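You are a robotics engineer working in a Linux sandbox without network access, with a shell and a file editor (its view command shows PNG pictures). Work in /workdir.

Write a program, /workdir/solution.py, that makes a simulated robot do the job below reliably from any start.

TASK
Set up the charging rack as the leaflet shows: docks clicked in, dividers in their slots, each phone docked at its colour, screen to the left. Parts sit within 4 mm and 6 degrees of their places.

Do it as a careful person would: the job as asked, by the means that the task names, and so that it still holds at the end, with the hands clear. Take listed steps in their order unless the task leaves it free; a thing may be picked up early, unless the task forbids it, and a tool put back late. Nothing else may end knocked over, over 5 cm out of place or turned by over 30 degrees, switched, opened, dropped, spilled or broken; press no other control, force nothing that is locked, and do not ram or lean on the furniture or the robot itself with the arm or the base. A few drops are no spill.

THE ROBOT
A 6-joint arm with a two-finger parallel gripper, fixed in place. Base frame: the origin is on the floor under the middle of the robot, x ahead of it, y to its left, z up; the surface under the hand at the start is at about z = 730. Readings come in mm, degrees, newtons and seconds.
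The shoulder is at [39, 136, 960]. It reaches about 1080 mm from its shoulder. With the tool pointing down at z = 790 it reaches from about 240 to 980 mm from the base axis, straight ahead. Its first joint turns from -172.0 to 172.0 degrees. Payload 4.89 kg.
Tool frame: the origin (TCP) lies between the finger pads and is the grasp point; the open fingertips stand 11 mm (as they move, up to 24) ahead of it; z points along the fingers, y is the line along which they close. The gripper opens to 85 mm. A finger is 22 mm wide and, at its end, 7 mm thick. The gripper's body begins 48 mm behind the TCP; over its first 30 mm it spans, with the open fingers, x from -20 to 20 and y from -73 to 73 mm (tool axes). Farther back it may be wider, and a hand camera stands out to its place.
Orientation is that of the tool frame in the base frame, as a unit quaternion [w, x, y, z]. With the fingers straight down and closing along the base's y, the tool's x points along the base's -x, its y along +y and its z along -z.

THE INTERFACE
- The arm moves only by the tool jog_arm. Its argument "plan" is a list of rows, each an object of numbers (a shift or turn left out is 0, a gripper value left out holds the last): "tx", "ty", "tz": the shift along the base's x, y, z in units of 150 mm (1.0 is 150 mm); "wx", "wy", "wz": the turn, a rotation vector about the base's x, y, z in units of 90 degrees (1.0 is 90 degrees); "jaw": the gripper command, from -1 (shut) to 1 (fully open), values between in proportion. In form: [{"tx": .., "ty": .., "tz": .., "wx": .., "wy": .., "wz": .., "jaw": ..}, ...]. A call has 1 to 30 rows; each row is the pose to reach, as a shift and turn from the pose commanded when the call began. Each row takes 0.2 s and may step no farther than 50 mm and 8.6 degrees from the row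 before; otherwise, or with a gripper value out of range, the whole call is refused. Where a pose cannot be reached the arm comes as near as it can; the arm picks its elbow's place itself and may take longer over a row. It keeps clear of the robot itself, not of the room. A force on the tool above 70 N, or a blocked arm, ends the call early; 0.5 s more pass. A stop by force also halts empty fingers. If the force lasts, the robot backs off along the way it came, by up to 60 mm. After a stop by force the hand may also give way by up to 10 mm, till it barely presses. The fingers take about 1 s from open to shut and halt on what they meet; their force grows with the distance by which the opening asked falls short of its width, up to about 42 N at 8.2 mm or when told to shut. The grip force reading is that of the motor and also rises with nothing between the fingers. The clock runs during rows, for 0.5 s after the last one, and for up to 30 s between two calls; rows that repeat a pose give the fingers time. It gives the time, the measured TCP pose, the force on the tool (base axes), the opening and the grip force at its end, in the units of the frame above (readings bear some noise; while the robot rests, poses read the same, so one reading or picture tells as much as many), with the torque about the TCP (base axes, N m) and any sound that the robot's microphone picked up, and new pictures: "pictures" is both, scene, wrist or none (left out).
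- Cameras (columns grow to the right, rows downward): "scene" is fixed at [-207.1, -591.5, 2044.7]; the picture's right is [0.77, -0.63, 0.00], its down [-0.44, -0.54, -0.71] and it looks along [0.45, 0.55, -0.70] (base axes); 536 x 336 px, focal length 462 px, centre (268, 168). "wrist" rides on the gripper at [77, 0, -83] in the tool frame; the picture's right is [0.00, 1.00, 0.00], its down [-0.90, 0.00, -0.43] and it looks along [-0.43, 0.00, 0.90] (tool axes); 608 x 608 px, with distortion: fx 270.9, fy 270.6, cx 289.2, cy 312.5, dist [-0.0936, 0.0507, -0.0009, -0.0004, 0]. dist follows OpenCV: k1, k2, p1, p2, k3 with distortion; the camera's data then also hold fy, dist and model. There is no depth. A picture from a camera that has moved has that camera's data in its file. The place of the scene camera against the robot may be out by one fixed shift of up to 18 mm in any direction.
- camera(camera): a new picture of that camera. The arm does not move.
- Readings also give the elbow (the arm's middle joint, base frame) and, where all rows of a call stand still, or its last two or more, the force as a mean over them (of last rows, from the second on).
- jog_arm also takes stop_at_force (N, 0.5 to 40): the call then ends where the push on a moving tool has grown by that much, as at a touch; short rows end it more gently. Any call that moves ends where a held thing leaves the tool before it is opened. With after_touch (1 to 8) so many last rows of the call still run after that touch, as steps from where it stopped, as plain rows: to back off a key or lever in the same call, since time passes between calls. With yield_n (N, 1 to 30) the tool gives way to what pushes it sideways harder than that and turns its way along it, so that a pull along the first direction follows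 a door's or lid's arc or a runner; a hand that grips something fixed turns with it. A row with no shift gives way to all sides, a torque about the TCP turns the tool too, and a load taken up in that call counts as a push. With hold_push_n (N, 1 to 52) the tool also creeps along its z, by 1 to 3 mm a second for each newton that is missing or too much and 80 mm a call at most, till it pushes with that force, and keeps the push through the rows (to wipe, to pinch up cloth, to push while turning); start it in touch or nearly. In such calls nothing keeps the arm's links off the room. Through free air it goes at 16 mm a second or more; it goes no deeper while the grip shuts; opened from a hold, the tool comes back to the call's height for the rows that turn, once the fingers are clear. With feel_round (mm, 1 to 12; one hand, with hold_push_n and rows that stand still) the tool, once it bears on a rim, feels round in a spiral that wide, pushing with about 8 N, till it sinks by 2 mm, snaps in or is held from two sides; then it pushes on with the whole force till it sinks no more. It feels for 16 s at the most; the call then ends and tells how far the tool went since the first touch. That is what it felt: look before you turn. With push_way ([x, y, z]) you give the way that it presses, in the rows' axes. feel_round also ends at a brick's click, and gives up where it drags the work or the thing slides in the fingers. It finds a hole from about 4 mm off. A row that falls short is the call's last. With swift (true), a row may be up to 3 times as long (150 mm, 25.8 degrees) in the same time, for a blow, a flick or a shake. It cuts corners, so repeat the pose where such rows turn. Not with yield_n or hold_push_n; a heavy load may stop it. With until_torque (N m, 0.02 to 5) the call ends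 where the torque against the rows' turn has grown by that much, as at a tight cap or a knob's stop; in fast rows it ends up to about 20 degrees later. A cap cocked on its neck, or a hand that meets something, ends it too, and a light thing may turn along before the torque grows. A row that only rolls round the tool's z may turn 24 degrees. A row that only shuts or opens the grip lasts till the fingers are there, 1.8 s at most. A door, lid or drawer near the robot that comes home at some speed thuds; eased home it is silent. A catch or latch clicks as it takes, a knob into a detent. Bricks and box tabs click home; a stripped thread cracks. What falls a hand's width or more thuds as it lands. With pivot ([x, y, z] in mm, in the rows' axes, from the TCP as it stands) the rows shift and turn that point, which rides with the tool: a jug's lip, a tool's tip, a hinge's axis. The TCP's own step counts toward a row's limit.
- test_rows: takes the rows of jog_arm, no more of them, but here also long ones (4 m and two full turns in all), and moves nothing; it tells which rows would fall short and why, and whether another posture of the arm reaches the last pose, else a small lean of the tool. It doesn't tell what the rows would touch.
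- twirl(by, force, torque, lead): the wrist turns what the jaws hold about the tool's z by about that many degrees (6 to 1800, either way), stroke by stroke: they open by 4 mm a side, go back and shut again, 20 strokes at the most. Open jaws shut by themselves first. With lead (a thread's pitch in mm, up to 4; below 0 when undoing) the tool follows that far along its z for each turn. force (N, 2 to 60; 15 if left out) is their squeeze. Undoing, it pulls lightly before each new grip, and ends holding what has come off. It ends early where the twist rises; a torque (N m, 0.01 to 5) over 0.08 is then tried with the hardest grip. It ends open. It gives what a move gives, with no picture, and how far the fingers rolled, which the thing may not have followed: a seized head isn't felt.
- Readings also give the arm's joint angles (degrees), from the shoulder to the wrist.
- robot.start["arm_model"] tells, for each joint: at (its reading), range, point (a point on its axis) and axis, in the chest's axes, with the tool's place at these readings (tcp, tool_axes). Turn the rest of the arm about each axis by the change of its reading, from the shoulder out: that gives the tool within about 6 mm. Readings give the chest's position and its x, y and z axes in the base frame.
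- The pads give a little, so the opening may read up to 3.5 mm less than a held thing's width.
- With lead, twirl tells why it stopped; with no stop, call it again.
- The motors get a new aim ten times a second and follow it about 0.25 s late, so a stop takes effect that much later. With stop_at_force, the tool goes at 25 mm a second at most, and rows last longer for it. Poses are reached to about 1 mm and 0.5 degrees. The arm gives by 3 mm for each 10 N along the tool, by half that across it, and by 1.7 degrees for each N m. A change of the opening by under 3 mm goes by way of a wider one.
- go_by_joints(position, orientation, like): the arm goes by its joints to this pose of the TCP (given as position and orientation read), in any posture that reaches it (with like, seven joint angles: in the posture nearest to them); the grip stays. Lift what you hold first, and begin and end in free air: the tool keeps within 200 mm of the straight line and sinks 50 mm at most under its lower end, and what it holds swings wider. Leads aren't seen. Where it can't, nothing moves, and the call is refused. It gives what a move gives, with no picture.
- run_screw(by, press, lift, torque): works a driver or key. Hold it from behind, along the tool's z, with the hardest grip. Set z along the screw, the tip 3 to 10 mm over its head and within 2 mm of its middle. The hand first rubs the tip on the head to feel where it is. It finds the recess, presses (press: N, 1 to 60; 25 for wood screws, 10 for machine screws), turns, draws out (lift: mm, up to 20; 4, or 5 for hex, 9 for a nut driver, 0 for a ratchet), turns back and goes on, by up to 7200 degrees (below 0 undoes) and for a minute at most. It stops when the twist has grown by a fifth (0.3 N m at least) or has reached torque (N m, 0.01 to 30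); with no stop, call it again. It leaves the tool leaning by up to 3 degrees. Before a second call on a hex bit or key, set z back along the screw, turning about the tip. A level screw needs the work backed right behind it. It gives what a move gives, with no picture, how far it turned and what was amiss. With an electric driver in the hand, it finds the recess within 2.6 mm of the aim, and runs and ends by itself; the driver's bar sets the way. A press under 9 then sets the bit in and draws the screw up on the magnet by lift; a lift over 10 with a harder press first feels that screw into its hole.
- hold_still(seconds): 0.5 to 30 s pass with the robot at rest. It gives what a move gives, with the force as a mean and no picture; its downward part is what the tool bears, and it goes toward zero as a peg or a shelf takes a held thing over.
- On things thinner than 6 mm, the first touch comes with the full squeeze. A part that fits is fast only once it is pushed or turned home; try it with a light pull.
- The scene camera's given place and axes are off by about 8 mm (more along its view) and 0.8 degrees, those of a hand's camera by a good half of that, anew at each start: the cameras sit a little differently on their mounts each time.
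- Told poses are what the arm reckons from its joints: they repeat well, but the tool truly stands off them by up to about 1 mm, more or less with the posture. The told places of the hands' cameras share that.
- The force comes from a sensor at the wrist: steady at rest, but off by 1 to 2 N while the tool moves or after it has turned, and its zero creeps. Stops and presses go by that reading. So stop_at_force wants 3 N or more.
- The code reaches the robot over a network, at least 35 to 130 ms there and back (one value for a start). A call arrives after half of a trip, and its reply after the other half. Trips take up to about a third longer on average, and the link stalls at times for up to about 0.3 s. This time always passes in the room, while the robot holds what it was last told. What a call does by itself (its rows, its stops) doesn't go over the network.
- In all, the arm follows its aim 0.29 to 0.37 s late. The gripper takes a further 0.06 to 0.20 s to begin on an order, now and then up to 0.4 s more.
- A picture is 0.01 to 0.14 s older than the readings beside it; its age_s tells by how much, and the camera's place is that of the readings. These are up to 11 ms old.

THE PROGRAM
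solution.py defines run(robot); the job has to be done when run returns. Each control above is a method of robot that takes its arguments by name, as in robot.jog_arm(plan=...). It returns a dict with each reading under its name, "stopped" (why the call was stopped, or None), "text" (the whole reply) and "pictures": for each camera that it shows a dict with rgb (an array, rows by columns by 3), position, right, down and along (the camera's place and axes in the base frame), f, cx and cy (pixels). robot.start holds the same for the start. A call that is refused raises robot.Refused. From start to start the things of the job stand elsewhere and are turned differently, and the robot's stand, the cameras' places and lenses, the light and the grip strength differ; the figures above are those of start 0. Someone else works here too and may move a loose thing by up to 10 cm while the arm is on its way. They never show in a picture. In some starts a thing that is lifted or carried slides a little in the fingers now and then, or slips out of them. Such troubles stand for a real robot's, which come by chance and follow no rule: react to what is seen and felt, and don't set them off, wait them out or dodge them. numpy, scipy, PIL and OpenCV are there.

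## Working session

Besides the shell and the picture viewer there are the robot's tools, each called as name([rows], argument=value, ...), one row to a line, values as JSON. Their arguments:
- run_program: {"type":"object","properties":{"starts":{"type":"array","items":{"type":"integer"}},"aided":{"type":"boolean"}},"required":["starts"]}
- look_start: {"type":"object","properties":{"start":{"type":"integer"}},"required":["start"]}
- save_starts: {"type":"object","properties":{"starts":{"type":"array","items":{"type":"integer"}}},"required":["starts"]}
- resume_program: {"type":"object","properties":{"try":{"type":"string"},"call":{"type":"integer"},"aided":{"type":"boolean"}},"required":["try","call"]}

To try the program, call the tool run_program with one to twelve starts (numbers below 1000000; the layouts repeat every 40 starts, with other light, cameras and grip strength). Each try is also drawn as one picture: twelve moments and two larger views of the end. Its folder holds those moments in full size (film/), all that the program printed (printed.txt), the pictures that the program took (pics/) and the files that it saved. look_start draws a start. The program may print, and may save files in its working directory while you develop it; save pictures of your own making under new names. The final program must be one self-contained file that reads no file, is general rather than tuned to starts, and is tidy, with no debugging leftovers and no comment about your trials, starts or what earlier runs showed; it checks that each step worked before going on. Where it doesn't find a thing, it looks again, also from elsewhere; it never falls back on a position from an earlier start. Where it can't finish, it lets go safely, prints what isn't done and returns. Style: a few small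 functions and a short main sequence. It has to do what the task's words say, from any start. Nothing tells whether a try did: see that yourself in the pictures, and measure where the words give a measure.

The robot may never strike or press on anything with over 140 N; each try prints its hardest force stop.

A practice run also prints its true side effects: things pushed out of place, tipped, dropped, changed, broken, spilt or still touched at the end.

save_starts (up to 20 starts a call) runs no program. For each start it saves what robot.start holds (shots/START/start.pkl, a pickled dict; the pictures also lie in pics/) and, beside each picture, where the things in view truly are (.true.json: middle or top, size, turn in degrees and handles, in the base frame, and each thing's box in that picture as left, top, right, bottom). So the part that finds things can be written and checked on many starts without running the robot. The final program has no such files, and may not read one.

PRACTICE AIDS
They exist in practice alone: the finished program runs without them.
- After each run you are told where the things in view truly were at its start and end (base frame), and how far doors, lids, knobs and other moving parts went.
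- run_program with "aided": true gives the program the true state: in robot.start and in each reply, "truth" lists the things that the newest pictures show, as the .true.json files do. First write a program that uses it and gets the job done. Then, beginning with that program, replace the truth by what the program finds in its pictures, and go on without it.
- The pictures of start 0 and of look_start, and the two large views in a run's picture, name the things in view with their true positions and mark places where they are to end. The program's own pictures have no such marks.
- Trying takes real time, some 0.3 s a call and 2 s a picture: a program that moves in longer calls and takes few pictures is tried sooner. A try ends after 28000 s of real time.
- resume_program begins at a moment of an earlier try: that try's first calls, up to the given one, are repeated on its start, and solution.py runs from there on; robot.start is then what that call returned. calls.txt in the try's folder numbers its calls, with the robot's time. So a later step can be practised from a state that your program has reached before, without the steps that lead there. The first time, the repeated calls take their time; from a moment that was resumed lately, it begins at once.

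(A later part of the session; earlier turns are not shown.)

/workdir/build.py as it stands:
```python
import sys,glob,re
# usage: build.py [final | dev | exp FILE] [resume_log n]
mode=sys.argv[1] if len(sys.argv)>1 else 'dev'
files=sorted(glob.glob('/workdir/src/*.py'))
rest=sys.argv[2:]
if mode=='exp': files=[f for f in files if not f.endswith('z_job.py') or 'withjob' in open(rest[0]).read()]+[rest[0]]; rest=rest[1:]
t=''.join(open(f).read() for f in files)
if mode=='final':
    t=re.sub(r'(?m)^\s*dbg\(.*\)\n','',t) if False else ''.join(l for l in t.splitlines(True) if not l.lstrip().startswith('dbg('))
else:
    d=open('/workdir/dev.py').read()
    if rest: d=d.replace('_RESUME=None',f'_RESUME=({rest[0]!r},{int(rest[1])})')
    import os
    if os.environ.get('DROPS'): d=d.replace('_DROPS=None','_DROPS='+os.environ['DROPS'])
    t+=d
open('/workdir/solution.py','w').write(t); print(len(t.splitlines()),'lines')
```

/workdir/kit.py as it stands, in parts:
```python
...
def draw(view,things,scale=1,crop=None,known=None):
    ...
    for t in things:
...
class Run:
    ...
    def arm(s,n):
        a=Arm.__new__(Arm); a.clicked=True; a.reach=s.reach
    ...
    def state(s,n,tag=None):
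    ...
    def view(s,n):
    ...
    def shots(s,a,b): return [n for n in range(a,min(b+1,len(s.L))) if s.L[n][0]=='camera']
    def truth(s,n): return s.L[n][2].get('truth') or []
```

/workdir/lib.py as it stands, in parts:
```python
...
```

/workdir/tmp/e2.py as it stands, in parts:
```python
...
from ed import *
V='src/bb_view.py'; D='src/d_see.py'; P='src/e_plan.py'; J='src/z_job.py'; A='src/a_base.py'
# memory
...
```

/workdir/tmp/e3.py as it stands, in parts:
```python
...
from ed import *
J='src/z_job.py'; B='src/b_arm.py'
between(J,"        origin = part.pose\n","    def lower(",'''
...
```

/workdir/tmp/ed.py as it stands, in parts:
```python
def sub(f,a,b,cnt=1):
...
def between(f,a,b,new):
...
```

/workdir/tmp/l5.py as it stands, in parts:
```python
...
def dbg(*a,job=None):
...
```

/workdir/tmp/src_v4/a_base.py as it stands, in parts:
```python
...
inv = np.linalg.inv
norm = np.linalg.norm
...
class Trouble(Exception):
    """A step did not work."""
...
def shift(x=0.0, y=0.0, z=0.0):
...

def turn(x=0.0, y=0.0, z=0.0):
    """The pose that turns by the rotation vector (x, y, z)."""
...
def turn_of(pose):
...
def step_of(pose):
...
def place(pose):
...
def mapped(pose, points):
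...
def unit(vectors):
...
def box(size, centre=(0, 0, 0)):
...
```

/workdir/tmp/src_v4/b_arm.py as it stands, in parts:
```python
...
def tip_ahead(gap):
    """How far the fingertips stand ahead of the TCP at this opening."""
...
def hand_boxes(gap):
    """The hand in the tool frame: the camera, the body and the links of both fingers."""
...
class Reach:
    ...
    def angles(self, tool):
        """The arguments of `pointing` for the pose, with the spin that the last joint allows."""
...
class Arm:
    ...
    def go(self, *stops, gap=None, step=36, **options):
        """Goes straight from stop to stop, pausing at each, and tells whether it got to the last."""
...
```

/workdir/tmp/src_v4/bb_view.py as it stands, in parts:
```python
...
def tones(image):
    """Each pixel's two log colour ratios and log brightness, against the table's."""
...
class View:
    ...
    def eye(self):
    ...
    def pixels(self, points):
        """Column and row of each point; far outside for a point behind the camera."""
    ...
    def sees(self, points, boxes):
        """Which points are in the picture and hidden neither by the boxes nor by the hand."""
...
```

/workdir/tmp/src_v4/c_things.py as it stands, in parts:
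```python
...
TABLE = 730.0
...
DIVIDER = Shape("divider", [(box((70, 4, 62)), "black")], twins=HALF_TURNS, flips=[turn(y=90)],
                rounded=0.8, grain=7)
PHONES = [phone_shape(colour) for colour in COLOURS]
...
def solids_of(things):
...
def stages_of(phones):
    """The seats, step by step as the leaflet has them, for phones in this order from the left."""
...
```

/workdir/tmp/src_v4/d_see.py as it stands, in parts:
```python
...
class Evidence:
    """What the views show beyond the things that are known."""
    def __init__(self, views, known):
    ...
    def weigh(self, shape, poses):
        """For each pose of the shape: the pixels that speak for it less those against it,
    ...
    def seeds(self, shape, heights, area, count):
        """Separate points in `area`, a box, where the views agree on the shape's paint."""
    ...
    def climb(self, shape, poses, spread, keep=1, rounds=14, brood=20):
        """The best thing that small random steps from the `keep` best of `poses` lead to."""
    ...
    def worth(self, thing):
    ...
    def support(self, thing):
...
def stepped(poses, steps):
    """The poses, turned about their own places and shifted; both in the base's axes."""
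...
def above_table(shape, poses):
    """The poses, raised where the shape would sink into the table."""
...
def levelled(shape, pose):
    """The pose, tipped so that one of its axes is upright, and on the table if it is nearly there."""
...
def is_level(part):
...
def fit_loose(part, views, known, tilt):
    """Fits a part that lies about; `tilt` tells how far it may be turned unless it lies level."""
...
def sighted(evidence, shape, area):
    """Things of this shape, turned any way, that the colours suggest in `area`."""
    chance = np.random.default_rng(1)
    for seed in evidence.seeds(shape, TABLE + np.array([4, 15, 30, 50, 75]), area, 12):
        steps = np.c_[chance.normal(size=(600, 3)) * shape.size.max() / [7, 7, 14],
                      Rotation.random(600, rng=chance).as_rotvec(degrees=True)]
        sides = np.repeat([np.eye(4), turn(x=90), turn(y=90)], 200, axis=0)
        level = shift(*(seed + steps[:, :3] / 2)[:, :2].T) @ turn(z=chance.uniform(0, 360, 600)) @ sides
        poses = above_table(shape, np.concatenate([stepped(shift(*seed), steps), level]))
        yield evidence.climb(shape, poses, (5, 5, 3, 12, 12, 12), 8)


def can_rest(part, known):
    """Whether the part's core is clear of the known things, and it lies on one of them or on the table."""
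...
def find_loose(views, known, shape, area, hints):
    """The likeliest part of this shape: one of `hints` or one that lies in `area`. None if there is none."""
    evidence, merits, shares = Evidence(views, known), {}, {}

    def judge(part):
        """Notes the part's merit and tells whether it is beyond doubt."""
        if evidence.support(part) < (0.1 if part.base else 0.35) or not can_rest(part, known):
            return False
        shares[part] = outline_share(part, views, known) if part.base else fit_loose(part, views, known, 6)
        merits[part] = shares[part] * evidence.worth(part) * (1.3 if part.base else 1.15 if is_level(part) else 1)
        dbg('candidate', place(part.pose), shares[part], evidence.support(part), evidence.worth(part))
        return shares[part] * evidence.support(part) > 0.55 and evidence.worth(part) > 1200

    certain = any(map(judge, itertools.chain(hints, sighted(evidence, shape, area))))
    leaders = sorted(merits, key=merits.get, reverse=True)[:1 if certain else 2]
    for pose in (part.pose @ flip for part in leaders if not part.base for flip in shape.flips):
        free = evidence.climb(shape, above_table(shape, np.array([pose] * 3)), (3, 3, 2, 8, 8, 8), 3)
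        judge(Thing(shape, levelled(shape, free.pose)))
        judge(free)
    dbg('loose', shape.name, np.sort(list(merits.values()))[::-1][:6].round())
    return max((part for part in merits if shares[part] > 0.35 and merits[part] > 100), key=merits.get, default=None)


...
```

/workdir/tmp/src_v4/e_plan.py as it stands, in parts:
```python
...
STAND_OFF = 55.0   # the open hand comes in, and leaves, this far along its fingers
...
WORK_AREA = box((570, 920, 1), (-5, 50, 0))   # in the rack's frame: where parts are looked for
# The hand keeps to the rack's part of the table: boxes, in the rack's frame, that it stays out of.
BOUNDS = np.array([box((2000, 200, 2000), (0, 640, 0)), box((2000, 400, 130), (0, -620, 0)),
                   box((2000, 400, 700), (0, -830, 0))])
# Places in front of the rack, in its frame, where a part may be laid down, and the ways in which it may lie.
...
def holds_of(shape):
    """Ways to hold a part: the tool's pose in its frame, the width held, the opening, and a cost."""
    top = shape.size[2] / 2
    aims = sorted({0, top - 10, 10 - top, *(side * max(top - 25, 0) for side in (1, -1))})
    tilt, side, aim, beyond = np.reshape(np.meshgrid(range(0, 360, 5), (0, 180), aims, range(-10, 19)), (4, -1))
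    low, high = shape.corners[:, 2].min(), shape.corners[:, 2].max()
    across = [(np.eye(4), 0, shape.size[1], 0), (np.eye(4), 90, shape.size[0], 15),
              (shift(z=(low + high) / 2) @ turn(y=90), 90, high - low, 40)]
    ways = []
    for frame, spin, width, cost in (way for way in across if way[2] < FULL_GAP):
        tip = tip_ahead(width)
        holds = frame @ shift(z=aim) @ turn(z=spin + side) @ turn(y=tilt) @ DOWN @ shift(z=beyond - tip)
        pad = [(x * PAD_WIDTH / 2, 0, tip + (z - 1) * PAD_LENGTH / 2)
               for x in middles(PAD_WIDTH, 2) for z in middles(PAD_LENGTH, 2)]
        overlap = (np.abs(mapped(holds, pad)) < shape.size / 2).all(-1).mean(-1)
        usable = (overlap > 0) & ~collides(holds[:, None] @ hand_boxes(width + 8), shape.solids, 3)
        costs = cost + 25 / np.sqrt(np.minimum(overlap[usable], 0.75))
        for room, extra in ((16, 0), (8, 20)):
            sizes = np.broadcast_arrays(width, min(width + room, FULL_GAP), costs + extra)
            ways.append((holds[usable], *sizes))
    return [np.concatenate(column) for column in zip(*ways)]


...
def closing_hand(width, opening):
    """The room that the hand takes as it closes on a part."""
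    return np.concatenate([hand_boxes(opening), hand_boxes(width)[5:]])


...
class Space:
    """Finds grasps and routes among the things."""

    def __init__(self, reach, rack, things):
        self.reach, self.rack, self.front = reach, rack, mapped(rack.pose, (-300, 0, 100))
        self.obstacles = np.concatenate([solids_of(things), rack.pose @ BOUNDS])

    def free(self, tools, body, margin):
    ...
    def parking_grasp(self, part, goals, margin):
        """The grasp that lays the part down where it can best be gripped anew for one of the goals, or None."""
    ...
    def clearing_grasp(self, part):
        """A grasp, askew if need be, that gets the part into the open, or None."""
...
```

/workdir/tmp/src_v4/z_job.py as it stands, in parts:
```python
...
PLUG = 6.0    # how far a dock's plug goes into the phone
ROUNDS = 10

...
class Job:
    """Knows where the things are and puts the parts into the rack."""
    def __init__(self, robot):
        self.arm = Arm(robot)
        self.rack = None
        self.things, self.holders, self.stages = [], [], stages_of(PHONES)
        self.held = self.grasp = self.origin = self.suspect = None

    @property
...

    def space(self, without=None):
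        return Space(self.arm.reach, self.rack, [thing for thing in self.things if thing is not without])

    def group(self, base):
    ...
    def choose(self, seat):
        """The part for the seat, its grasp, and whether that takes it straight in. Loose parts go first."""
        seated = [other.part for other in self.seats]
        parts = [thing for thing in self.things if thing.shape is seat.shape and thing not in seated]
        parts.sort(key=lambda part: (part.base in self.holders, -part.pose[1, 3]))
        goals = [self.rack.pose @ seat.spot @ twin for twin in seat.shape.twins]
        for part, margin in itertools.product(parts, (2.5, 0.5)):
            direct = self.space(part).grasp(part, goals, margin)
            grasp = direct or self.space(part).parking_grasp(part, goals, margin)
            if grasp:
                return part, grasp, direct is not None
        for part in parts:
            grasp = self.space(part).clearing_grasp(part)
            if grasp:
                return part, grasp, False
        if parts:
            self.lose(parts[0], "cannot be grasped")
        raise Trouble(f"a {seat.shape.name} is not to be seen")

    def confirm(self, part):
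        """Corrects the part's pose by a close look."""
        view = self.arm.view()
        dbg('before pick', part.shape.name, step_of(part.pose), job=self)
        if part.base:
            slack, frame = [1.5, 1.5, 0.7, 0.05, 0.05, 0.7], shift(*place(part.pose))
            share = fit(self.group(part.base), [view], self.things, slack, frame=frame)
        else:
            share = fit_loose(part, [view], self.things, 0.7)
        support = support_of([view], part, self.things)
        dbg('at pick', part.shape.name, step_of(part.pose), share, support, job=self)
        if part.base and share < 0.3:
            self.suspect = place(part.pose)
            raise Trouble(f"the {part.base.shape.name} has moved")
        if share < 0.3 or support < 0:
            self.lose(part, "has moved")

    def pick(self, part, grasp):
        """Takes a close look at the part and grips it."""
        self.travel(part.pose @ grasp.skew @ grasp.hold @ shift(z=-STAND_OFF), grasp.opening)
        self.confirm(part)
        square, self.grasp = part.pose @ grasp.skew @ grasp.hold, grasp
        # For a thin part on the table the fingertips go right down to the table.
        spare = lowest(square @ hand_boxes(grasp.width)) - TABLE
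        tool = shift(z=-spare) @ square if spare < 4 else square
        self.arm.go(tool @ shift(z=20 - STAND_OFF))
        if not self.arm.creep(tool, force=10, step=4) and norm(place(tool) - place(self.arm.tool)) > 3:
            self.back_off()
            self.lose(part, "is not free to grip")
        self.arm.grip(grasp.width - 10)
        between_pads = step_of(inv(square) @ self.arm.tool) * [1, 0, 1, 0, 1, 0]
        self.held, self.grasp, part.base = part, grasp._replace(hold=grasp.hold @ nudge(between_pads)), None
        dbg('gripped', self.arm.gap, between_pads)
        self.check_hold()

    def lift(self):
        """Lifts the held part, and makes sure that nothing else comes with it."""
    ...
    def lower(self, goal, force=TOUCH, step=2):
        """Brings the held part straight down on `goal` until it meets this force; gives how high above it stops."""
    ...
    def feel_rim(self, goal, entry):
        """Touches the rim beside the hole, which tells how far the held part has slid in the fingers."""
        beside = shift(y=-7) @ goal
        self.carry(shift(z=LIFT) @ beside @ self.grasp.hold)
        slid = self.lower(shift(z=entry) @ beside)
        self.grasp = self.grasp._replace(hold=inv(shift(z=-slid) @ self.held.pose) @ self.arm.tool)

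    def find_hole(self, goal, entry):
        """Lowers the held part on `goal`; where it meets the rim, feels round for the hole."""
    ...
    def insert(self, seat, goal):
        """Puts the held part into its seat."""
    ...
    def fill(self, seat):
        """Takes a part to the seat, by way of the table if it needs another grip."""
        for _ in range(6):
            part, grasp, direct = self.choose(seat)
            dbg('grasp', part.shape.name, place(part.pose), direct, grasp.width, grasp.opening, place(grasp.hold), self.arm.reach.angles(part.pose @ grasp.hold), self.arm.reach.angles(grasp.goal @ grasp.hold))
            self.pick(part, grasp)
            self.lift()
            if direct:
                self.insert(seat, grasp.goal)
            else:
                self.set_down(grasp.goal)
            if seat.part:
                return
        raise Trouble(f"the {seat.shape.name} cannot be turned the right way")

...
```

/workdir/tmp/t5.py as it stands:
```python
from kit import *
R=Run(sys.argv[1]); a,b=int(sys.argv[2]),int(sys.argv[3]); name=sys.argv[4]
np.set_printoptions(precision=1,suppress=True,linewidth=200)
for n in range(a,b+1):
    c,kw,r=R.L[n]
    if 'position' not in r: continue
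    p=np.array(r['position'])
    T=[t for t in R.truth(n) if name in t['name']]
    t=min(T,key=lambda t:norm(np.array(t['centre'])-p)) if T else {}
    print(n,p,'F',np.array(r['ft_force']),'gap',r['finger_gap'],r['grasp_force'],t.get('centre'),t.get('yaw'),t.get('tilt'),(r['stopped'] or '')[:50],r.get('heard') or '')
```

```bash
cd /workdir && cat > tmp/e20.py <<'E'
import sys; sys.path.insert(0,'tmp')
from ed import *
P,J,S='src/e_plan.py','src/z_job.py','src/d_see.py'
sub(P,"""    aims = sorted({0, top - 10, 10 - top, *(side * max(top - 25, 0) for side in (1, -1))})
""","""    aims = sorted({0, *(side * max(top - depth, 0) for side in (1, -1) for depth in (10, 20, 25))})
""")
sub(P,"usable = (overlap > 0) &","usable = (overlap > 0.012) &")
sub(P,"""# The hand keeps to the rack's part of the table: boxes, in the rack's frame, that it stays out of.
BOUNDS = np.array([box((2000, 200, 2000), (0, 640, 0)), box((2000, 400, 130), (0, -620, 0)),
                   box((2000, 400, 700), (0, -830, 0))])""","""# Boxes, in the rack's frame, that the hand stays out of: the rest of the table, and the rack's lugs.
BOUNDS = np.array([box((2000, 200, 2000), (0, 640, 0)), box((2000, 400, 130), (0, -620, 0)),
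                   box((2000, 400, 700), (0, -830, 0)), box((24, 374, 7), (0, 0, -17.5))])""")
sub(P,"""    def __init__(self, reach, rack, things):
        self.reach, self.rack, self.front = reach, rack, mapped(rack.pose, (-300, 0, 100))
        self.obstacles = np.concatenate([solids_of(things), rack.pose @ BOUNDS])
""","""    def __init__(self, reach, rack, things, shunned=()):
        self.reach, self.rack, self.front = reach, rack, mapped(rack.pose, (-300, 0, 100))
        self.obstacles = np.array([*solids_of(things), *rack.pose @ BOUNDS, *shunned])
""")
sub(J,"ROUNDS = 10","ROUNDS = 14")
sub(J,"""        self.held = self.grasp = self.origin = self.suspect = None
""","""        self.held = self.grasp = None
        self.suspect = None   # where something went wrong
        self.shunned = []     # where the fingertips stood in grips that failed
""")
sub(J,"""    def space(self, without=None):
        return Space(self.arm.reach, self.rack, [thing for thing in self.things if thing is not without])
""","""    def space(self, without=None, shunned=()):
        return Space(self.arm.reach, self.rack, [thing for thing in self.things if thing is not without], shunned)
""")
sub(J,"""            direct = self.space(part).grasp(part, goals, margin)
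            grasp = direct or self.space(part).parking_grasp(part, goals, margin)
""","""            space = self.space(part, self.shunned)
            direct = space.grasp(part, goals, margin)
            grasp = direct or space.parking_grasp(part, goals, margin)
""")
sub(J,"""            grasp = self.space(part).clearing_grasp(part)
            if grasp:
                return part, grasp, False
        if parts:
""","""            grasp = self.space(part, self.shunned).clearing_grasp(part)
            if grasp:
                return part, grasp, False
        self.shunned = []
        if parts:
""")
sub(J,"""        else:
            share = fit_loose(part, [view], self.things, 0.7)
""","""        else:
            if is_level(part):
                evidence = Evidence([view], set(self.things) - {part})
                moved = evidence.climb(part.shape, [part.pose] * 3, (8, 8, 0, 0, 0, 6), 3)
                part.pose = moved.pose if evidence.support(moved) > evidence.support(part) + 0.08 else part.pose
            share = fit_loose(part, [view], self.things, 0.7)
""")
sub(J,"if share < 0.3 or support < 0:","if share < 0.3 or support < (0 if part.base else 0.45):")
sub(J,"""        slid = self.lower(shift(z=entry) @ beside)
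""","""        slid = self.lower(shift(z=entry) @ beside)
        if slid < -7:
            raise Trouble(f"the {self.held.shape.name} does not meet the rim")
""")
E
python tmp/e20.py && grep -n "shunned" src/*.py | wc -l; cat tmp/l5.py; ./py tmp/t5.py 019_start54 414 427 blue
```

```text
8
# l5.py RUN:n:shape[:x:y:z] - find_loose on the nine views that end at call n
import os; os.environ['UPTO']='z'
from kit import *
import kit
np.set_printoptions(precision=1,suppress=True,linewidth=200)
V=os.environ.get('V')
def dbg(*a,job=None):
    if V: print('   ',*[round(float(x),2) if isinstance(x,(float,np.floating)) else x for x in a],flush=True)
kit.dbg=dbg
for arg in sys.argv[1:]:
    d,n,name,*p=arg.split(':'); R=Run(d); n=int(n); shape=[s for s in ALL if s.name.startswith(name)][0]
    later=[x[0] for x in R.S if x[1]=='reviewed' and x[0]>=n]
    T=R.state(later[0],'reviewed')[0] if later else R.state(n)[0]
    if not later:
        last=R.arm(R.S[-1][0]).tool; T.remove(min((t for t in T if t.shape is shape),key=lambda t:norm(place(t.pose)-place(last))))
    known=[t for t in T if not(t.shape is shape and t.base is None)]
    shots=R.shots(n-17,n); views=[R.view(k) for k in shots]; truth={tuple(t['centre']):t for k in shots for t in R.truth(k)}
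    for _ in range(Counter([DOCK]*6+[DIVIDER]*7+PHONES)[shape]-sum(t.shape is shape for t in known)):
        t0=time.time(); rack=known[0]; holders=[t for t in known if isinstance(t.shape,Holder)]
        hints=[Thing(shape,h.pose@s,h) for h in holders if shape in h.shape.parts for s in h.shape.places]+[Thing(shape,rack.pose@s.spot,rack) for s in sum(stages_of(PHONES),[]) if s.shape is shape]
        q=find_loose(views,known,shape,rack.pose@WORK_AREA,hints)
        if q:
            known.append(q); c=mapped(q.pose,(shape.corners.min(0)+shape.corners.max(0))/2)
            t=min([t for t in truth.values() if shape.name in t['name']],key=lambda t:norm(t['centre']-c))
            print(arg,'=>',c,'lean %.0f'%np.degrees(np.arccos(q.pose[2,2])),'based' if q.base else '','err',np.array(t['centre'])-c,t['tilt'],'%.0fs'%(time.time()-t0),flush=True)
        else: print(arg,'=> NONE','%.0fs'%(time.time()-t0),flush=True)
415 [400.4 502.6 796.2] F [-2.6 -0.9  3. ] gap 74.4 0.0 [438.0, 484.0, 791.0] -25.0 0  
416 [422.7 491.3 772.3] F [-0.3  0.4  0.2] gap 74.4 0.0 [438.0, 484.0, 791.0] -25.0 0  
417 [422.7 491.3 772.4] F [-0.2  0.6 -0.1] gap 58.0 25.5 [438.0, 484.0, 791.0] -25.0 0  
418 [422.6 491.4 813.7] F [ 0.2 -0.5 -2.3] gap 58.0 25.0 [437.0, 485.0, 813.0] -25.0 1  
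419 [387.2 283.6 794.2] F [ 2.6 -3.5 -2.8] gap 58.0 25.1 [387.0, 284.0, 778.0] -16.0 89  
420 [387.2 284.  751.6] F [-0.2 -0.8  0.5] gap 58.0 25.2 [387.0, 285.0, 736.0] -20.0 89 stopped in row 27: the force on the tool changed b 
421 [387.2 284.  751.6] F [ 0.  -0.5  0.3] gap 74.4 0.0 [387.0, 284.0, 734.0] 135.0 90  
422 [415.2 256.1 790.7] F [ 0.   0.  -0.5] gap 74.4 0.0 [387.0, 284.0, 734.0] 135.0 90  
423 [346.3 325.1 791.5] F [-0.6  3.6 -3.1] gap 74.4 0.1 [387.0, 284.0, 734.0] 135.0 90  
424 [326.4 344.2 781.7] F [-0.3  3.7 -3.3] gap 74.4 0.0 [387.0, 284.0, 734.0] 135.0 90  
426 [338.6 332.8 770.6] F [-0.4  4.  -2.7] gap 74.4 0.1 [387.0, 284.0, 734.0] 135.0 90  
427 [358.5 312.2 750. ] F [0.2 0.1 0. ] gap 74.4 0.0 [387.0, 284.0, 734.0] 135.0 90  
```

```bash
cd /workdir && cat > tmp/e21.py <<'E'
import sys; sys.path.insert(0,'tmp')
from ed import *
P,J,S='src/e_plan.py','src/z_job.py','src/d_see.py'
sub(S,"""    return max((part for part in merits if shares[part] > 0.35 and merits[part] > 100), key=merits.get, default=None)
""","""    best = max((part for part in merits if shares[part] > 0.35 and merits[part] > 100), key=merits.get, default=None)
    if best and shape in PHONES and not best.base:
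        # Only the screen and the lenses tell a phone's half turns apart.
        poses = best.pose @ shape.flips
        dbg('flips', evidence.weigh(shape, poses)[0], poses[:, 2, 2])
        best.pose = poses[evidence.weigh(shape, poses)[0].argmax()]
    return best
""")
E
python tmp/e21.py && V=1 ./py tmp/l5.py 019_start54:412:blue 019_start54:458:blue
```

```text
    candidate [438.3 484.4 790.9] 0.61 0.63 6894.25
    candidate [438.3 484.4 790.9] 0.63 0.62 6884.24
    candidate [438.3 484.5 791. ] 0.61 0.62 6914.99
    candidate [438.3 484.5 790.9] 0.66 0.62 6855.98
    candidate [438.3 484.5 791. ] 0.64 0.62 6884.21
    loose blue phone [5181. 5052. 4955. 4869. 4827.]
    flips [6856.  1367.7 6877.3 1306.6] [-1.  1.  1. -1.]
019_start54:412:blue => [438.3 484.5 790.9] lean 0  err [-0.3 -0.5  0.1] 0 5s
    loose blue phone []
019_start54:458:blue => NONE 5s
```

```bash
cd /workdir && cat > tmp/g1.py <<'E'
import os; os.environ['UPTO']='z'
from kit import *
import kit
kit.dbg=lambda *a,**k:None
np.set_printoptions(precision=2,suppress=True,linewidth=200)
# glass tone against angle of view
rows=[]
for d,lo,hi in [('019_start54',1,720),('019_start58',1,30),('019_start58',440,480),('018_start47',370,400),('015_start242',440,520),('017_start60',1,30),('017_start64',1,30),('017_start70',1,30),('017_start71',1,30),('017_start73',1,30),('017_start76',1,30)]:
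    R=Run(d); mine=[]
    for st in R.S:
        if not lo<=st[0]<=hi or st[1] not in('reviewed','survey'): continue
        T=R.state(st[0],st[1])[0]
        for n in R.shots(st[0]-10,st[0]):
            v=R.view(n); tone=tones(v.image)
            for t in T:
                if t.shape not in PHONES: continue
                p=mapped(t.pose,[(x,4.6,z) for x in(-18,0,18) for z in(-40,-20,0,20,40)])
                c=unit(v.eye-p)@t.pose[:3,1]; ok=v.sees(p,solids_of(set(T)-{t}))&(c>0.1)
                uv=v.pixels(p[ok]).round().astype(int)
                mine+=[(cc,*tone[b,a],t.pose[2,1]) for cc,(a,b) in zip(c[ok],uv)]
        if len(mine)>1500: break
    m=np.array(mine); rows+=mine
    if len(m): print(d,len(m),np.median(m[:,1:4],0))
m=np.array(rows)
for up in(0,1):
  for lo,hi in((.1,.25),(.25,.4),(.4,.6),(.6,.8),(.8,1)):
    k=(m[:,0]>lo)&(m[:,0]<=hi)&((m[:,4]>0.5)==up)
    if k.sum()>5: print(up,lo,hi,k.sum(),*np.percentile(m[k,1:4],[10,50,90],axis=0).T)
E
./py tmp/g1.py
```

```text
019_start54 1324 [ 0.26 -0.1  -1.26]
019_start58 73 [ 0.3  -0.32 -1.06]
019_start58 117 [ 0.14  0.04 -1.55]
018_start47 240 [ 0.22  0.   -1.76]
015_start242 324 [ 0.14  0.01 -1.44]
017_start60 89 [ 0.24 -0.21 -0.96]
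017_start64 169 [ 0.37 -0.03 -1.31]
017_start70 15 [ 0.38 -0.33 -0.97]
017_start71 155 [ 0.36 -0.22 -1.23]
017_start73 174 [ 0.4  -0.21 -1.39]
017_start76 169 [ 0.23 -0.06 -1.21]
0 0.1 0.25 833 [-0.01  0.38  0.46] [-0.43 -0.31  0.01] [-1.27 -0.88 -0.39]
0 0.25 0.4 683 [-0.01  0.38  0.47] [-0.43 -0.22  0.02] [-1.62 -1.2  -0.74]
0 0.4 0.6 697 [-0.01  0.26  0.46] [-0.29 -0.03  0.08] [-2.11 -1.53 -1.1 ]
0 0.6 0.8 373 [-0.02  0.12  0.4 ] [-0.2   0.    0.11] [-2.32 -1.66 -1.29]
0 0.8 1 177 [-0.    0.16  0.42] [-0.1   0.04  0.57] [-2.41 -1.75 -1.35]
1 0.6 0.8 14 [0.08 0.11 0.14] [0.02 0.04 0.07] [-1.61 -1.37 -1.23]
1 0.8 1 72 [0.09 0.14 0.18] [0.04 0.07 0.15] [-1.77 -1.54 -1.3 ]
```

```bash
cd /workdir && cat > tmp/g2.py <<'E'
import os; os.environ['UPTO']='z'
from kit import *
import kit
kit.dbg=lambda *a,**k:None
np.set_printoptions(precision=2,suppress=True,linewidth=200)
R=Run('019_start54'); n=458; shape=PHONES[1]
T=R.state(459,'reviewed')[0]; known=[t for t in T if t.shape is not shape]
views=[R.view(k) for k in R.shots(n-17,n)]
good=[t for t in R.state(690,'at pick')[0] if t.shape is shape][0]
print(step_of(good.pose),[t for t in R.truth(458) if 'blue' in t['name']])
ev=Evidence(views,known)
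print(ev.seeds(shape, TABLE + np.array([4, 15, 30, 50, 75]), known[0].pose@WORK_AREA, 12).tolist())
c=ev.climb(shape,[levelled(shape,good.pose)]*3,(3,3,3,3,3,3),3); print(step_of(c.pose),ev.support(c),ev.worth(c),can_rest(c,known)); print(fit_loose(c,views,known,6),step_of(c.pose),ev.support(c),ev.worth(c))
for q in sighted(ev,shape,known[0].pose@WORK_AREA): print(step_of(q.pose),ev.support(q),ev.worth(q))
E
./py tmp/g2.py; grep -n "blue" runs/019_start54/debug.txt | tail -32 | cut -c1-170
```

```text
[ 580.31  263.66  808.44    1.08 -126.79 -126.79] [{'name': 'small blue phone', 'centre': [580.0, 262.0, 805.0], 'size': [9.0, 58.0, 122.0], 'yaw': 91.0, 'tilt': 90, 'foot_top_z': [801.0, 810.0]}]
[[558.223659001318, 312.7059588732904, 805.0], [602.223659001318, 204.7059588732904, 805.0]]
[ 580.34  263.46  804.71   -4.   -125.46 -124.23] 0.49607262609473474 9688.579990153858 True
0.8509174311926605 [580.34 262.86 805.02  -1.07 127.11 126.92] 0.4754867540121849 8984.492947202267
[586.49 303.74 753.55  76.14  -4.31   6.65] 0.37232931745046305 1404.5188381192304
[589.38 231.83 747.74  95.45   2.74   2.81] 0.5400922599584407 1629.907567990497
381:[534 t=1491.9 cpu=327] loose blue phone []
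382:[540 t=1513.9 cpu=335] loose blue phone []
384:[540 t=1513.9 cpu=335] TROUBLE a blue phone is not to be seen
397:[550 t=1537.2 cpu=344] loose blue phone []
398:[558 t=1558.1 cpu=351] loose blue phone []
399:[566 t=1580.1 cpu=360] loose blue phone []
400:[572 t=1600.1 cpu=371] loose blue phone []
401:[580 t=1627.9 cpu=382] loose blue phone []
402:[586 t=1650.3 cpu=393] loose blue phone []
404:[586 t=1650.3 cpu=393] TROUBLE a blue phone is not to be seen
417:[596 t=1677.0 cpu=402] loose blue phone []
418:[604 t=1697.7 cpu=409] loose blue phone []
419:[612 t=1719.2 cpu=415] loose blue phone []
420:[618 t=1736.6 cpu=426] loose blue phone []
421:[626 t=1764.2 cpu=436] loose blue phone []
422:[632 t=1785.1 cpu=443] loose blue phone []
424:[632 t=1785.1 cpu=443] TROUBLE a blue phone is not to be seen
437:[642 t=1807.5 cpu=451] loose blue phone []
438:[650 t=1827.5 cpu=457] loose blue phone []
439:[658 t=1848.4 cpu=463] loose blue phone []
440:[664 t=1865.7 cpu=470] loose blue phone []
441:[672 t=1888.9 cpu=477] loose blue phone []
442:[678 t=1908.2 cpu=485] loose blue phone []
444:[678 t=1908.2 cpu=485] TROUBLE a blue phone is not to be seen
460:[688 t=1931.2 cpu=495] loose blue phone [2433. 2371. 2111.]
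462:[688 t=1931.2 cpu=497] grasp blue phone [580.16 263.31 808.75] False 58.0 74.0 [ 0.   15.57  0.  ] [-89.82   0.    -0.  ] [-45.   0.   0.]
463:[690 t=1946.3 cpu=498] before pick blue phone [ 580.16  263.31  808.75    0.2  -127.19 -127.19]
464:[690 t=1946.3 cpu=498] at pick blue phone [ 580.31  263.66  808.44    1.08 -126.79 -126.79] 0.41 0.36
468:[698 t=1969.5 cpu=498] grasp blue phone [400.26 270.22 734.5 ] True 58.0 74.0 [ 0.   15.81 58.58] [135. -55.  -0.] [-90.    34.94  -0.01]
469:[701 t=1977.8 cpu=499] before pick blue phone [ 400.26  270.22  734.5    41.77 -100.84 -100.84]
470:[701 t=1977.8 cpu=499] at pick blue phone [ 401.03  269.46  734.33   41.41 -101.15 -101.15] 0.69 0.68
528:[793 t=2269.0 cpu=513] review blue phone [580.24 345.64 820.63] 0.73
```

```bash
cd /workdir && cat > tmp/e22.py <<'E'
import sys; sys.path.insert(0,'tmp')
from ed import *
P,J,S='src/e_plan.py','src/z_job.py','src/d_see.py'
between(S,"        sides = np.repeat([np.eye(4), turn(x=90), turn(y=90)]","        yield evidence.climb(shape, poses, (5, 5, 3, 12, 12, 12), 8)","""        sides = np.repeat([np.eye(4), turn(x=90), turn(x=-90), turn(y=90)], 150, axis=0)
        level = turn(z=chance.uniform(0, 360, 600)) @ sides
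        on_table = shift(*(seed + steps[:, :3] / 2)[:, :2].T) @ level
        on_top = shift(*(seed + steps[:, :3] * [1.5, 1.5, 0]).T) @ level
        poses = above_table(shape, np.concatenate([stepped(shift(*seed), steps), on_table, on_top]))
""")
sub(J,"(0 if part.base else 0.45)","(0 if part.base else 0.3)")
E
python tmp/e22.py && (./py tmp/l5.py 019_start54:412:blue 019_start54:458:blue 019_start54:504:blue 019_start54:550:blue & ./py tmp/l1.py 014_start201:25 014_start206:25 014_start219:25 014_start242:25:316:393 014_start250:25:319 014_start277:25 012_start179:75:110 ; wait)
```

```text
019_start54:412:blue => [438.3 484.5 790.9] lean 0  err [-0.3 -0.5  0.1] 0 7s
019_start54:458:blue => NONE 6s
019_start54:504:blue => [580.3 263.  807.7] lean 90  err [-0.3 -1.  -2.7] 90 8s
019_start54:550:blue => [580.6 262.8 804.5] lean 90  err [-0.6 -0.8  0.5] 90 9s
014_start201 25    => dock [620.7 435.3 746.8] lean 0 err [0.3 1.7 0.2] 0 4s
014_start206 25    => dock [860.7 622.6 738.9] lean 90 err [ 0.3 -1.6  0.1] 90 6s
014_start219 25    => dock [882.3  99.1 738.9] lean 90 6s
   => dock [881.9 445.8 747. ] lean 0 err [ 0.1 -0.8  0. ] 0 4s
014_start242 25    => dock [821.3 404.3 747.9] lean 23 err [-0.3 -1.3  0.1] 24 5s
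   => dock [849.9  79.5 747.2] lean 22 5s
014_start242 316    => divider [500.8 242.6 732.7] lean 91 err [ 0.2 -1.6 -0.7] 90 3s
014_start242 393    => divider [500.9 270.3 760.8] lean 0 err [ 0.1 -1.3  0.2] 180 9s
014_start250 25    => dock [793.8 165.7 747.1] lean 0 4s
   => dock [750.3 537.9 741. ] lean 93 err [ 0.7  1.1 -2. ] 90 6s
014_start250 319    => divider [500.1 317.7 759.9] lean 1 err [-0.1  0.3  1.1] 0 15s
014_start277 25    => dock [896.3 576.6 738.9] lean 90 err [0.7 0.4 0.1] 90 5s
   => dock [788.2 583.4 746.9] lean 0 err [0.8 0.6 0.1] 0 5s
   => dock [844.8 232.2 746.4] lean 0 4s
012_start179 75    => dock [536.8 268.  740.3] lean 95 8s
012_start179 110    => dock [515.1 276.7 739. ] lean 90 8s
```

```bash
cd /workdir && cat > tmp/e23.py <<'E'
import sys; sys.path.insert(0,'tmp')
from ed import *
P,J,S='src/e_plan.py','src/z_job.py','src/d_see.py'
sub(J,"""        self.shunned = []     # where the fingertips stood in grips that failed
""","""        self.tried = []       # small boxes at the fingertips of each grip since the last good one
""")
sub(J,"""        for part, margin in itertools.product(parts, (2.5, 0.5)):
            space = self.space(part, self.shunned)
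""","""        failed_twice = [a for a, b in itertools.combinations(self.tried, 2) if norm(a - b) < 3]
        for part, margin in itertools.product(parts, (2.5, 0.5)):
            space = self.space(part, failed_twice)
""")
sub(J,"self.space(part, self.shunned).clearing_grasp(part)","self.space(part, failed_twice).clearing_grasp(part)")
sub(J,"""        self.shunned = []
        if parts:""","""        self.tried = []
        if parts:""")
sub(J,"""        self.arm.go(tool @ shift(z=20 - STAND_OFF))
""","""        self.tried += [tool @ box((2, 2, 2), (0, side * (grasp.opening / 2 + 3), tip_ahead(grasp.opening) - 5))
                       for side in (1, -1)]
        self.arm.go(tool @ shift(z=20 - STAND_OFF))
""")
sub(J,"""            self.lift()
            if direct:""","""            self.lift()
            self.tried = []
            if direct:""")
E
python tmp/e23.py; cat tmp/p5.py; grep -n "TROUBLE\|grasp" runs/019_start49/debug.txt | tail -8 | cut -c1-170;  grep -n "TROUBLE\|grasp" runs/019_start53/debug.txt | tail -4 | cut -c1-170; grep -n "TROUBLE\|grasp" runs/019_start61/debug.txt | tail -4 | cut -c1-170
```

```text
import os; os.environ['UPTO']='z'
from kit import *
import kit
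kit.dbg=lambda *a,**k:None
np.set_printoptions(precision=1,suppress=True,linewidth=200)
for arg in sys.argv[1:]:
    d,n=arg.split(':'); R=Run(d); T=R.state(int(n))[0]
    for part in [t for t in T if t.base is None and t.shape in (DOCK,DIVIDER,*PHONES)]:
        t0=time.time(); S=Space(R.reach,T[0],[t for t in T if t is not part]); g=S.clearing_grasp(part)
        print(arg,part.shape.name,place(part.pose),'%.0fs'%(time.time()-t0),g and (turn_of(g.skew),g.width,g.opening,place(g.hold),'pick',R.reach.angles(part.pose@g.skew@g.hold),'put',R.reach.angles(g.goal@g.hold),place(g.goal),g.goal[2,:3].round(2).tolist()))
247:[266 t=715.7 cpu=181] grasp divider [438.69 405.67 731.69] True 70.0 85.0 [  0.    18.6  -31.74] [-49.15  30.    -0.  ] [-89.79 -60.01  -0.01]
251:[273 t=738.6 cpu=182] TROUBLE the divider is not in the fingers
274:[291 t=776.4 cpu=204] grasp divider [441.55 404.89 731.62] True 70.0 85.0 [ 0.   18.6  31.74] [-49.58  30.    -0.  ] [-89.79 -60.01  -0.01]
278:[298 t=802.1 cpu=204] TROUBLE the divider is not in the fingers
301:[316 t=839.7 cpu=225] grasp divider [439.44 397.91 731.67] True 70.0 85.0 [  0.    18.6  -31.74] [-44.42  30.    -0.  ] [-89.79 -60.01  -0.01]
305:[323 t=864.4 cpu=226] TROUBLE the divider is not in the fingers
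328:[341 t=901.5 cpu=245] grasp divider [449.31 400.67 731.98] True 70.0 85.0 [  0.    17.73 -31.24] [-50.91  29.64  -0.11] [-89.79 -60.01  -0.01]
332:[348 t=924.8 cpu=246] TROUBLE the divider is not in the fingers
348:[413 t=1203.7 cpu=310] TROUBLE the divider is not in the fingers
372:[431 t=1243.8 cpu=344] grasp divider [453.64 321.14 730.92] False 70.0 85.0 [ 0.   16.47 -6.  ] [-49.06  -0.54  -0.21] [-45.   0.  -0.]
378:[441 t=1293.9 cpu=346] grasp divider [449.5  319.35 732.  ] True 70.0 85.0 [  0.    18.6  -31.74] [-45.  30.  -0.] [-89.75 -59.94   0.06]
382:[448 t=1310.1 cpu=347] TROUBLE the divider is not in the fingers
297:[326 t=947.7 cpu=319] grasp divider [674.83 165.31 731.17] False 70.0 85.0 [ 0.   16.47 -6.  ] [-106.39   -0.25   -0.54] [-0.  0. -0.]
301:[333 t=989.1 cpu=320] TROUBLE the divider is not in the fingers
324:[351 t=1027.1 cpu=354] grasp divider [674.1  165.57 731.75] False 70.0 85.0 [ 0.   15.47  6.  ] [-106.28   -0.     -0.  ] [-0.  0.  0.]
328:[358 t=1067.5 cpu=355] TROUBLE the divider is not in the fingers
```

```bash
cd /workdir && cat > tmp/p7.py <<'E'
# p7.py RUN:n  - what choose() gives for the loose part in the state at call n, also after repeated failures
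import os; os.environ['UPTO']='z'
from kit import *
import kit
kit.dbg=lambda *a,**k:None
np.set_printoptions(precision=1,suppress=True,linewidth=200)
for arg in sys.argv[1:]:
    d,n=arg.split(':'); R=Run(d); T=R.state(int(n))[0]
    J=Job.__new__(Job); J.arm=R.arm(int(n)); J.rack=T[0]; J.things=T; J.holders=[t for t in T if isinstance(t.shape,Holder)]; J.stages=stages_of(PHONES); J.tried=[]; J.held=None
    for s in J.seats:
        s.part=next((t for t in T if t.base is T[0] and t.shape is s.shape and norm(place(t.pose)-place(T[0].pose@s.spot))<5),None)
    seat=next(s for s in J.seats if not s.part)
    for k in range(3):
        t0=time.time(); part,g,direct=J.choose(seat); tool=part.pose@g.skew@g.hold
        print(arg,part.shape.name,place(part.pose),direct,'%.0fs'%(time.time()-t0),turn_of(g.skew),g.width,g.opening,place(g.hold),'pick',R.reach.angles(tool),'put',R.reach.angles(g.goal@g.hold),'cost %.0f'%g.cost,flush=True)
        J.tried+=[tool @ box((2, 2, 2), (0, side * (g.opening / 2 + 3), tip_ahead(g.opening) - 5)) for side in (1, -1)]*2
E
./py tmp/p7.py 019_start49:266 019_start53:441 019_start61:326
```

```text
019_start49:266 divider [438.7 405.7 731.7] True 4s [0. 0. 0.] 70.0 85.0 [  0.  18. -29.] pick [130.8 -45.    0. ] put [90.2 45.   0. ] cost 389
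019_start49:266 divider [438.7 405.7 731.7] True 2s [0. 0. 0.] 70.0 85.0 [ 0.  18.7 26.7] pick [-49.2 -40.   -0. ] put [90.2 50.   0. ] cost 391
019_start49:266 divider [438.7 405.7 731.7] False 7s [0. 0. 0.] 62.0 78.0 [-21.   17.6  -0. ] pick [40.8 -0.  -0. ] put [45.  0. -0.] cost 147
019_start53:441 divider [453.9 321.6 730.9] True 1s [0. 0. 0.] 70.0 85.0 [  0.   18.7 -26.7] pick [-48.9  39.5  -0.2] put [-89.8 -49.9   0.1] cost 379
019_start53:441 divider [453.9 321.6 730.9] False 21s [0. 0. 0.] 70.0 85.0 [ 0.  16.5 -6. ] pick [-49.   -0.5  -0.2] put [90.  0. -0.] cost 161
019_start53:441 divider [453.9 321.6 730.9] False 23s [0. 0. 0.] 70.0 85.0 [ 0.  16.5 11. ] pick [-49.   -0.5  -0.2] put [90.  0. -0.] cost 163
019_start61:326 divider [674.8 165.3 731.2] False 32s [0. 0. 0.] 70.0 85.0 [ 0.  17.5  6. ] pick [-106.4   -0.2   -0.5] put [-0.  0. -0.] cost 190
019_start61:326 divider [710.1  84.1 765.6] True 12s [0. 0. 0.] 4.0 20.0 [-0.   0.  34.4] pick [-68.8   0.    0. ] put [ 0.1 -0.  -0. ] cost 135
019_start61:326 divider [710.1  84.1 765.6] True 13s [0. 0. 0.] 4.0 20.0 [-0.   0.  44.4] pick [-68.8   0.    0. ] put [ 0.1 -0.  -0. ] cost 147
```

```bash
cd /workdir && cat > tmp/p8.py <<'E'
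import os; os.environ['UPTO']='z'
from kit import *
import kit
kit.dbg=lambda *a,**k:None
np.set_printoptions(precision=1,suppress=True,linewidth=200)
R=Run('019_start61'); T=R.state(328,'at pick')[0]; rack=T[0]
part=[t for t in T if t.shape is DIVIDER and t.base is None][0]
print(step_of(rack.pose)); print(mapped(inv(rack.pose)@part.pose,part.shape.corners))
for n in range(327,334):
    a=R.arm(n); print(n,R.L[n][0],step_of(inv(rack.pose)@a.tool),a.gap,a.stopped[:60],mapped(inv(rack.pose)@a.tool,[(0,s*a.gap/2,tip_ahead(a.gap)) for s in(1,-1)]).tolist() and mapped(inv(rack.pose)@a.tool,[(0,s*a.gap/2,tip_ahead(a.gap)) for s in(1,-1)]).ravel())
v=R.view(328); cv2.imwrite('tmp/m.png',draw(v,T,1.5))
E
./py tmp/p8.py; ./py tmp/t5.py 019_start61 327 334 divider | cut -c1-150
```

```text
[630.6 370.1 751.3  -0.    0.    0.1]
[[  19.5 -165.3  -21.7]
 [   1.8 -224.7  -22. ]
 [  19.5 -165.3  -17.7]
 [   1.8 -224.8  -18. ]
 [  86.6 -185.3  -22.4]
 [  68.8 -244.7  -22.7]
 [  86.6 -185.3  -18.4]
 [  68.9 -244.8  -18.7]]
327 jog_arm [  46.3 -199.8   51.4 -143.9 -107.7    0.5] 85.3  [  87.2 -211.8   40.     5.3 -187.7   40.6]
328 camera [  46.3 -199.8   51.4 -143.9 -107.7    0.5] 85.3  [  87.2 -211.8   40.     5.3 -187.7   40.6]
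329 jog_arm [  46.2 -199.4   30.3 -143.7 -106.8   -0. ] 85.3  [  87.  -211.5   18.7    5.3 -186.9   19.8]
330 jog_arm [  45.5 -199.5   -3.6 -143.7 -107.6   -0.2] 85.3  [  86.4 -211.5  -14.9    4.6 -187.4  -14.5]
331 jog_arm [  46.6 -199.8    1.2 -143.7 -107.6   -0.2] 61.6  [  76.1 -208.4  -17.7   17.  -191.   -17.4]
332 jog_arm [  46.6 -199.7    1.7 -143.7 -107.6   -0.2] 85.3  [  87.5 -211.7   -9.6    5.7 -187.6   -9.2]
333 jog_arm [  46.1 -199.8   51.  -143.7 -107.6   -0.2] 85.3  [  87.  -211.7   39.7    5.2 -187.7   40.1]
327 [677.3 170.4 802.7] F [0.1 0.3 0.3] gap 85.3 0.2 [674.0, 165.0, 732.0] 74.0 90  
329 [677.2 170.8 781.6] F [ 0.6  0.5 -0.1] gap 85.3 0.0 [674.0, 165.0, 732.0] 74.0 90  
330 [676.5 170.6 747.7] F [0.1 0.  1.3] gap 85.3 0.1 [674.0, 165.0, 732.0] 74.0 90  
331 [677.6 170.3 752.5] F [-0.1  0.3 10.2] gap 61.6 4.6 [673.0, 166.0, 732.0] 170.0 90  
332 [677.6 170.4 753. ] F [-0.2 -0.1 -0.2] gap 85.3 0.0 [673.0, 166.0, 732.0] 74.0 90  
333 [677.1 170.4 802.3] F [-0.1 -0.2 -0.2] gap 85.3 0.1 [673.0, 166.0, 732.0] 74.0 90  
334 [678.6  85.8 991.6] F [ 2.4  1.9 -1.4] gap 85.3 0.1 [679.0, 72.0, 766.0] 21.0 0  
```

```bash
cd /workdir && cat > tmp/e24.py <<'E'
import sys; sys.path.insert(0,'tmp')
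from ed import *
P,J,S='src/e_plan.py','src/z_job.py','src/d_see.py'
sub(P,"return np.concatenate([hand_boxes(opening), hand_boxes(width)[5:]])","return np.concatenate([hand_boxes(opening), hand_boxes((opening + width) / 2)[5:7], hand_boxes(width)[5:]])")
E
python tmp/e24.py; sed -e 's/T=R.state(int(n))\[0\]/T=R.state(int(n))[0]; T=[t for t in T if not(t.shape is DIVIDER and t.base is not None and t.base is not T[0])]/' tmp/p7.py > tmp/p9.py; ./py tmp/p9.py 019_start61:326
```

```text
019_start61:326 divider [674.8 165.3 731.2] False 39s [0. 0. 0.] 62.0 70.0 [ 2.6 19.3 -0. ] pick [-16.4   9.5   0.2] put [-0. 10. -0.] cost 270
019_start61:326 divider [674.8 165.3 731.2] False 49s [0. 0. 0.] 70.0 78.0 [ 0.  18.2  7.8] pick [-106.3    9.8   -0.5] put [-0. 10. -0.] cost 318
019_start61:326 divider [674.8 165.3 731.2] False 40s [24.  0.  0.] 70.0 85.0 [  0.   17.7 -19.2] pick [-106.4    0.8   -0.5] put [-16.5  25.   -0. ] cost 260
```

```bash
cd /workdir && DROPS='(1,1,1)' python build.py dev && df -h /workdir | tail -1 && du -sh runs
```

```text
1496 lines
/dev/vda        252G  8.2G   73G  11% /
6.7G	runs
```

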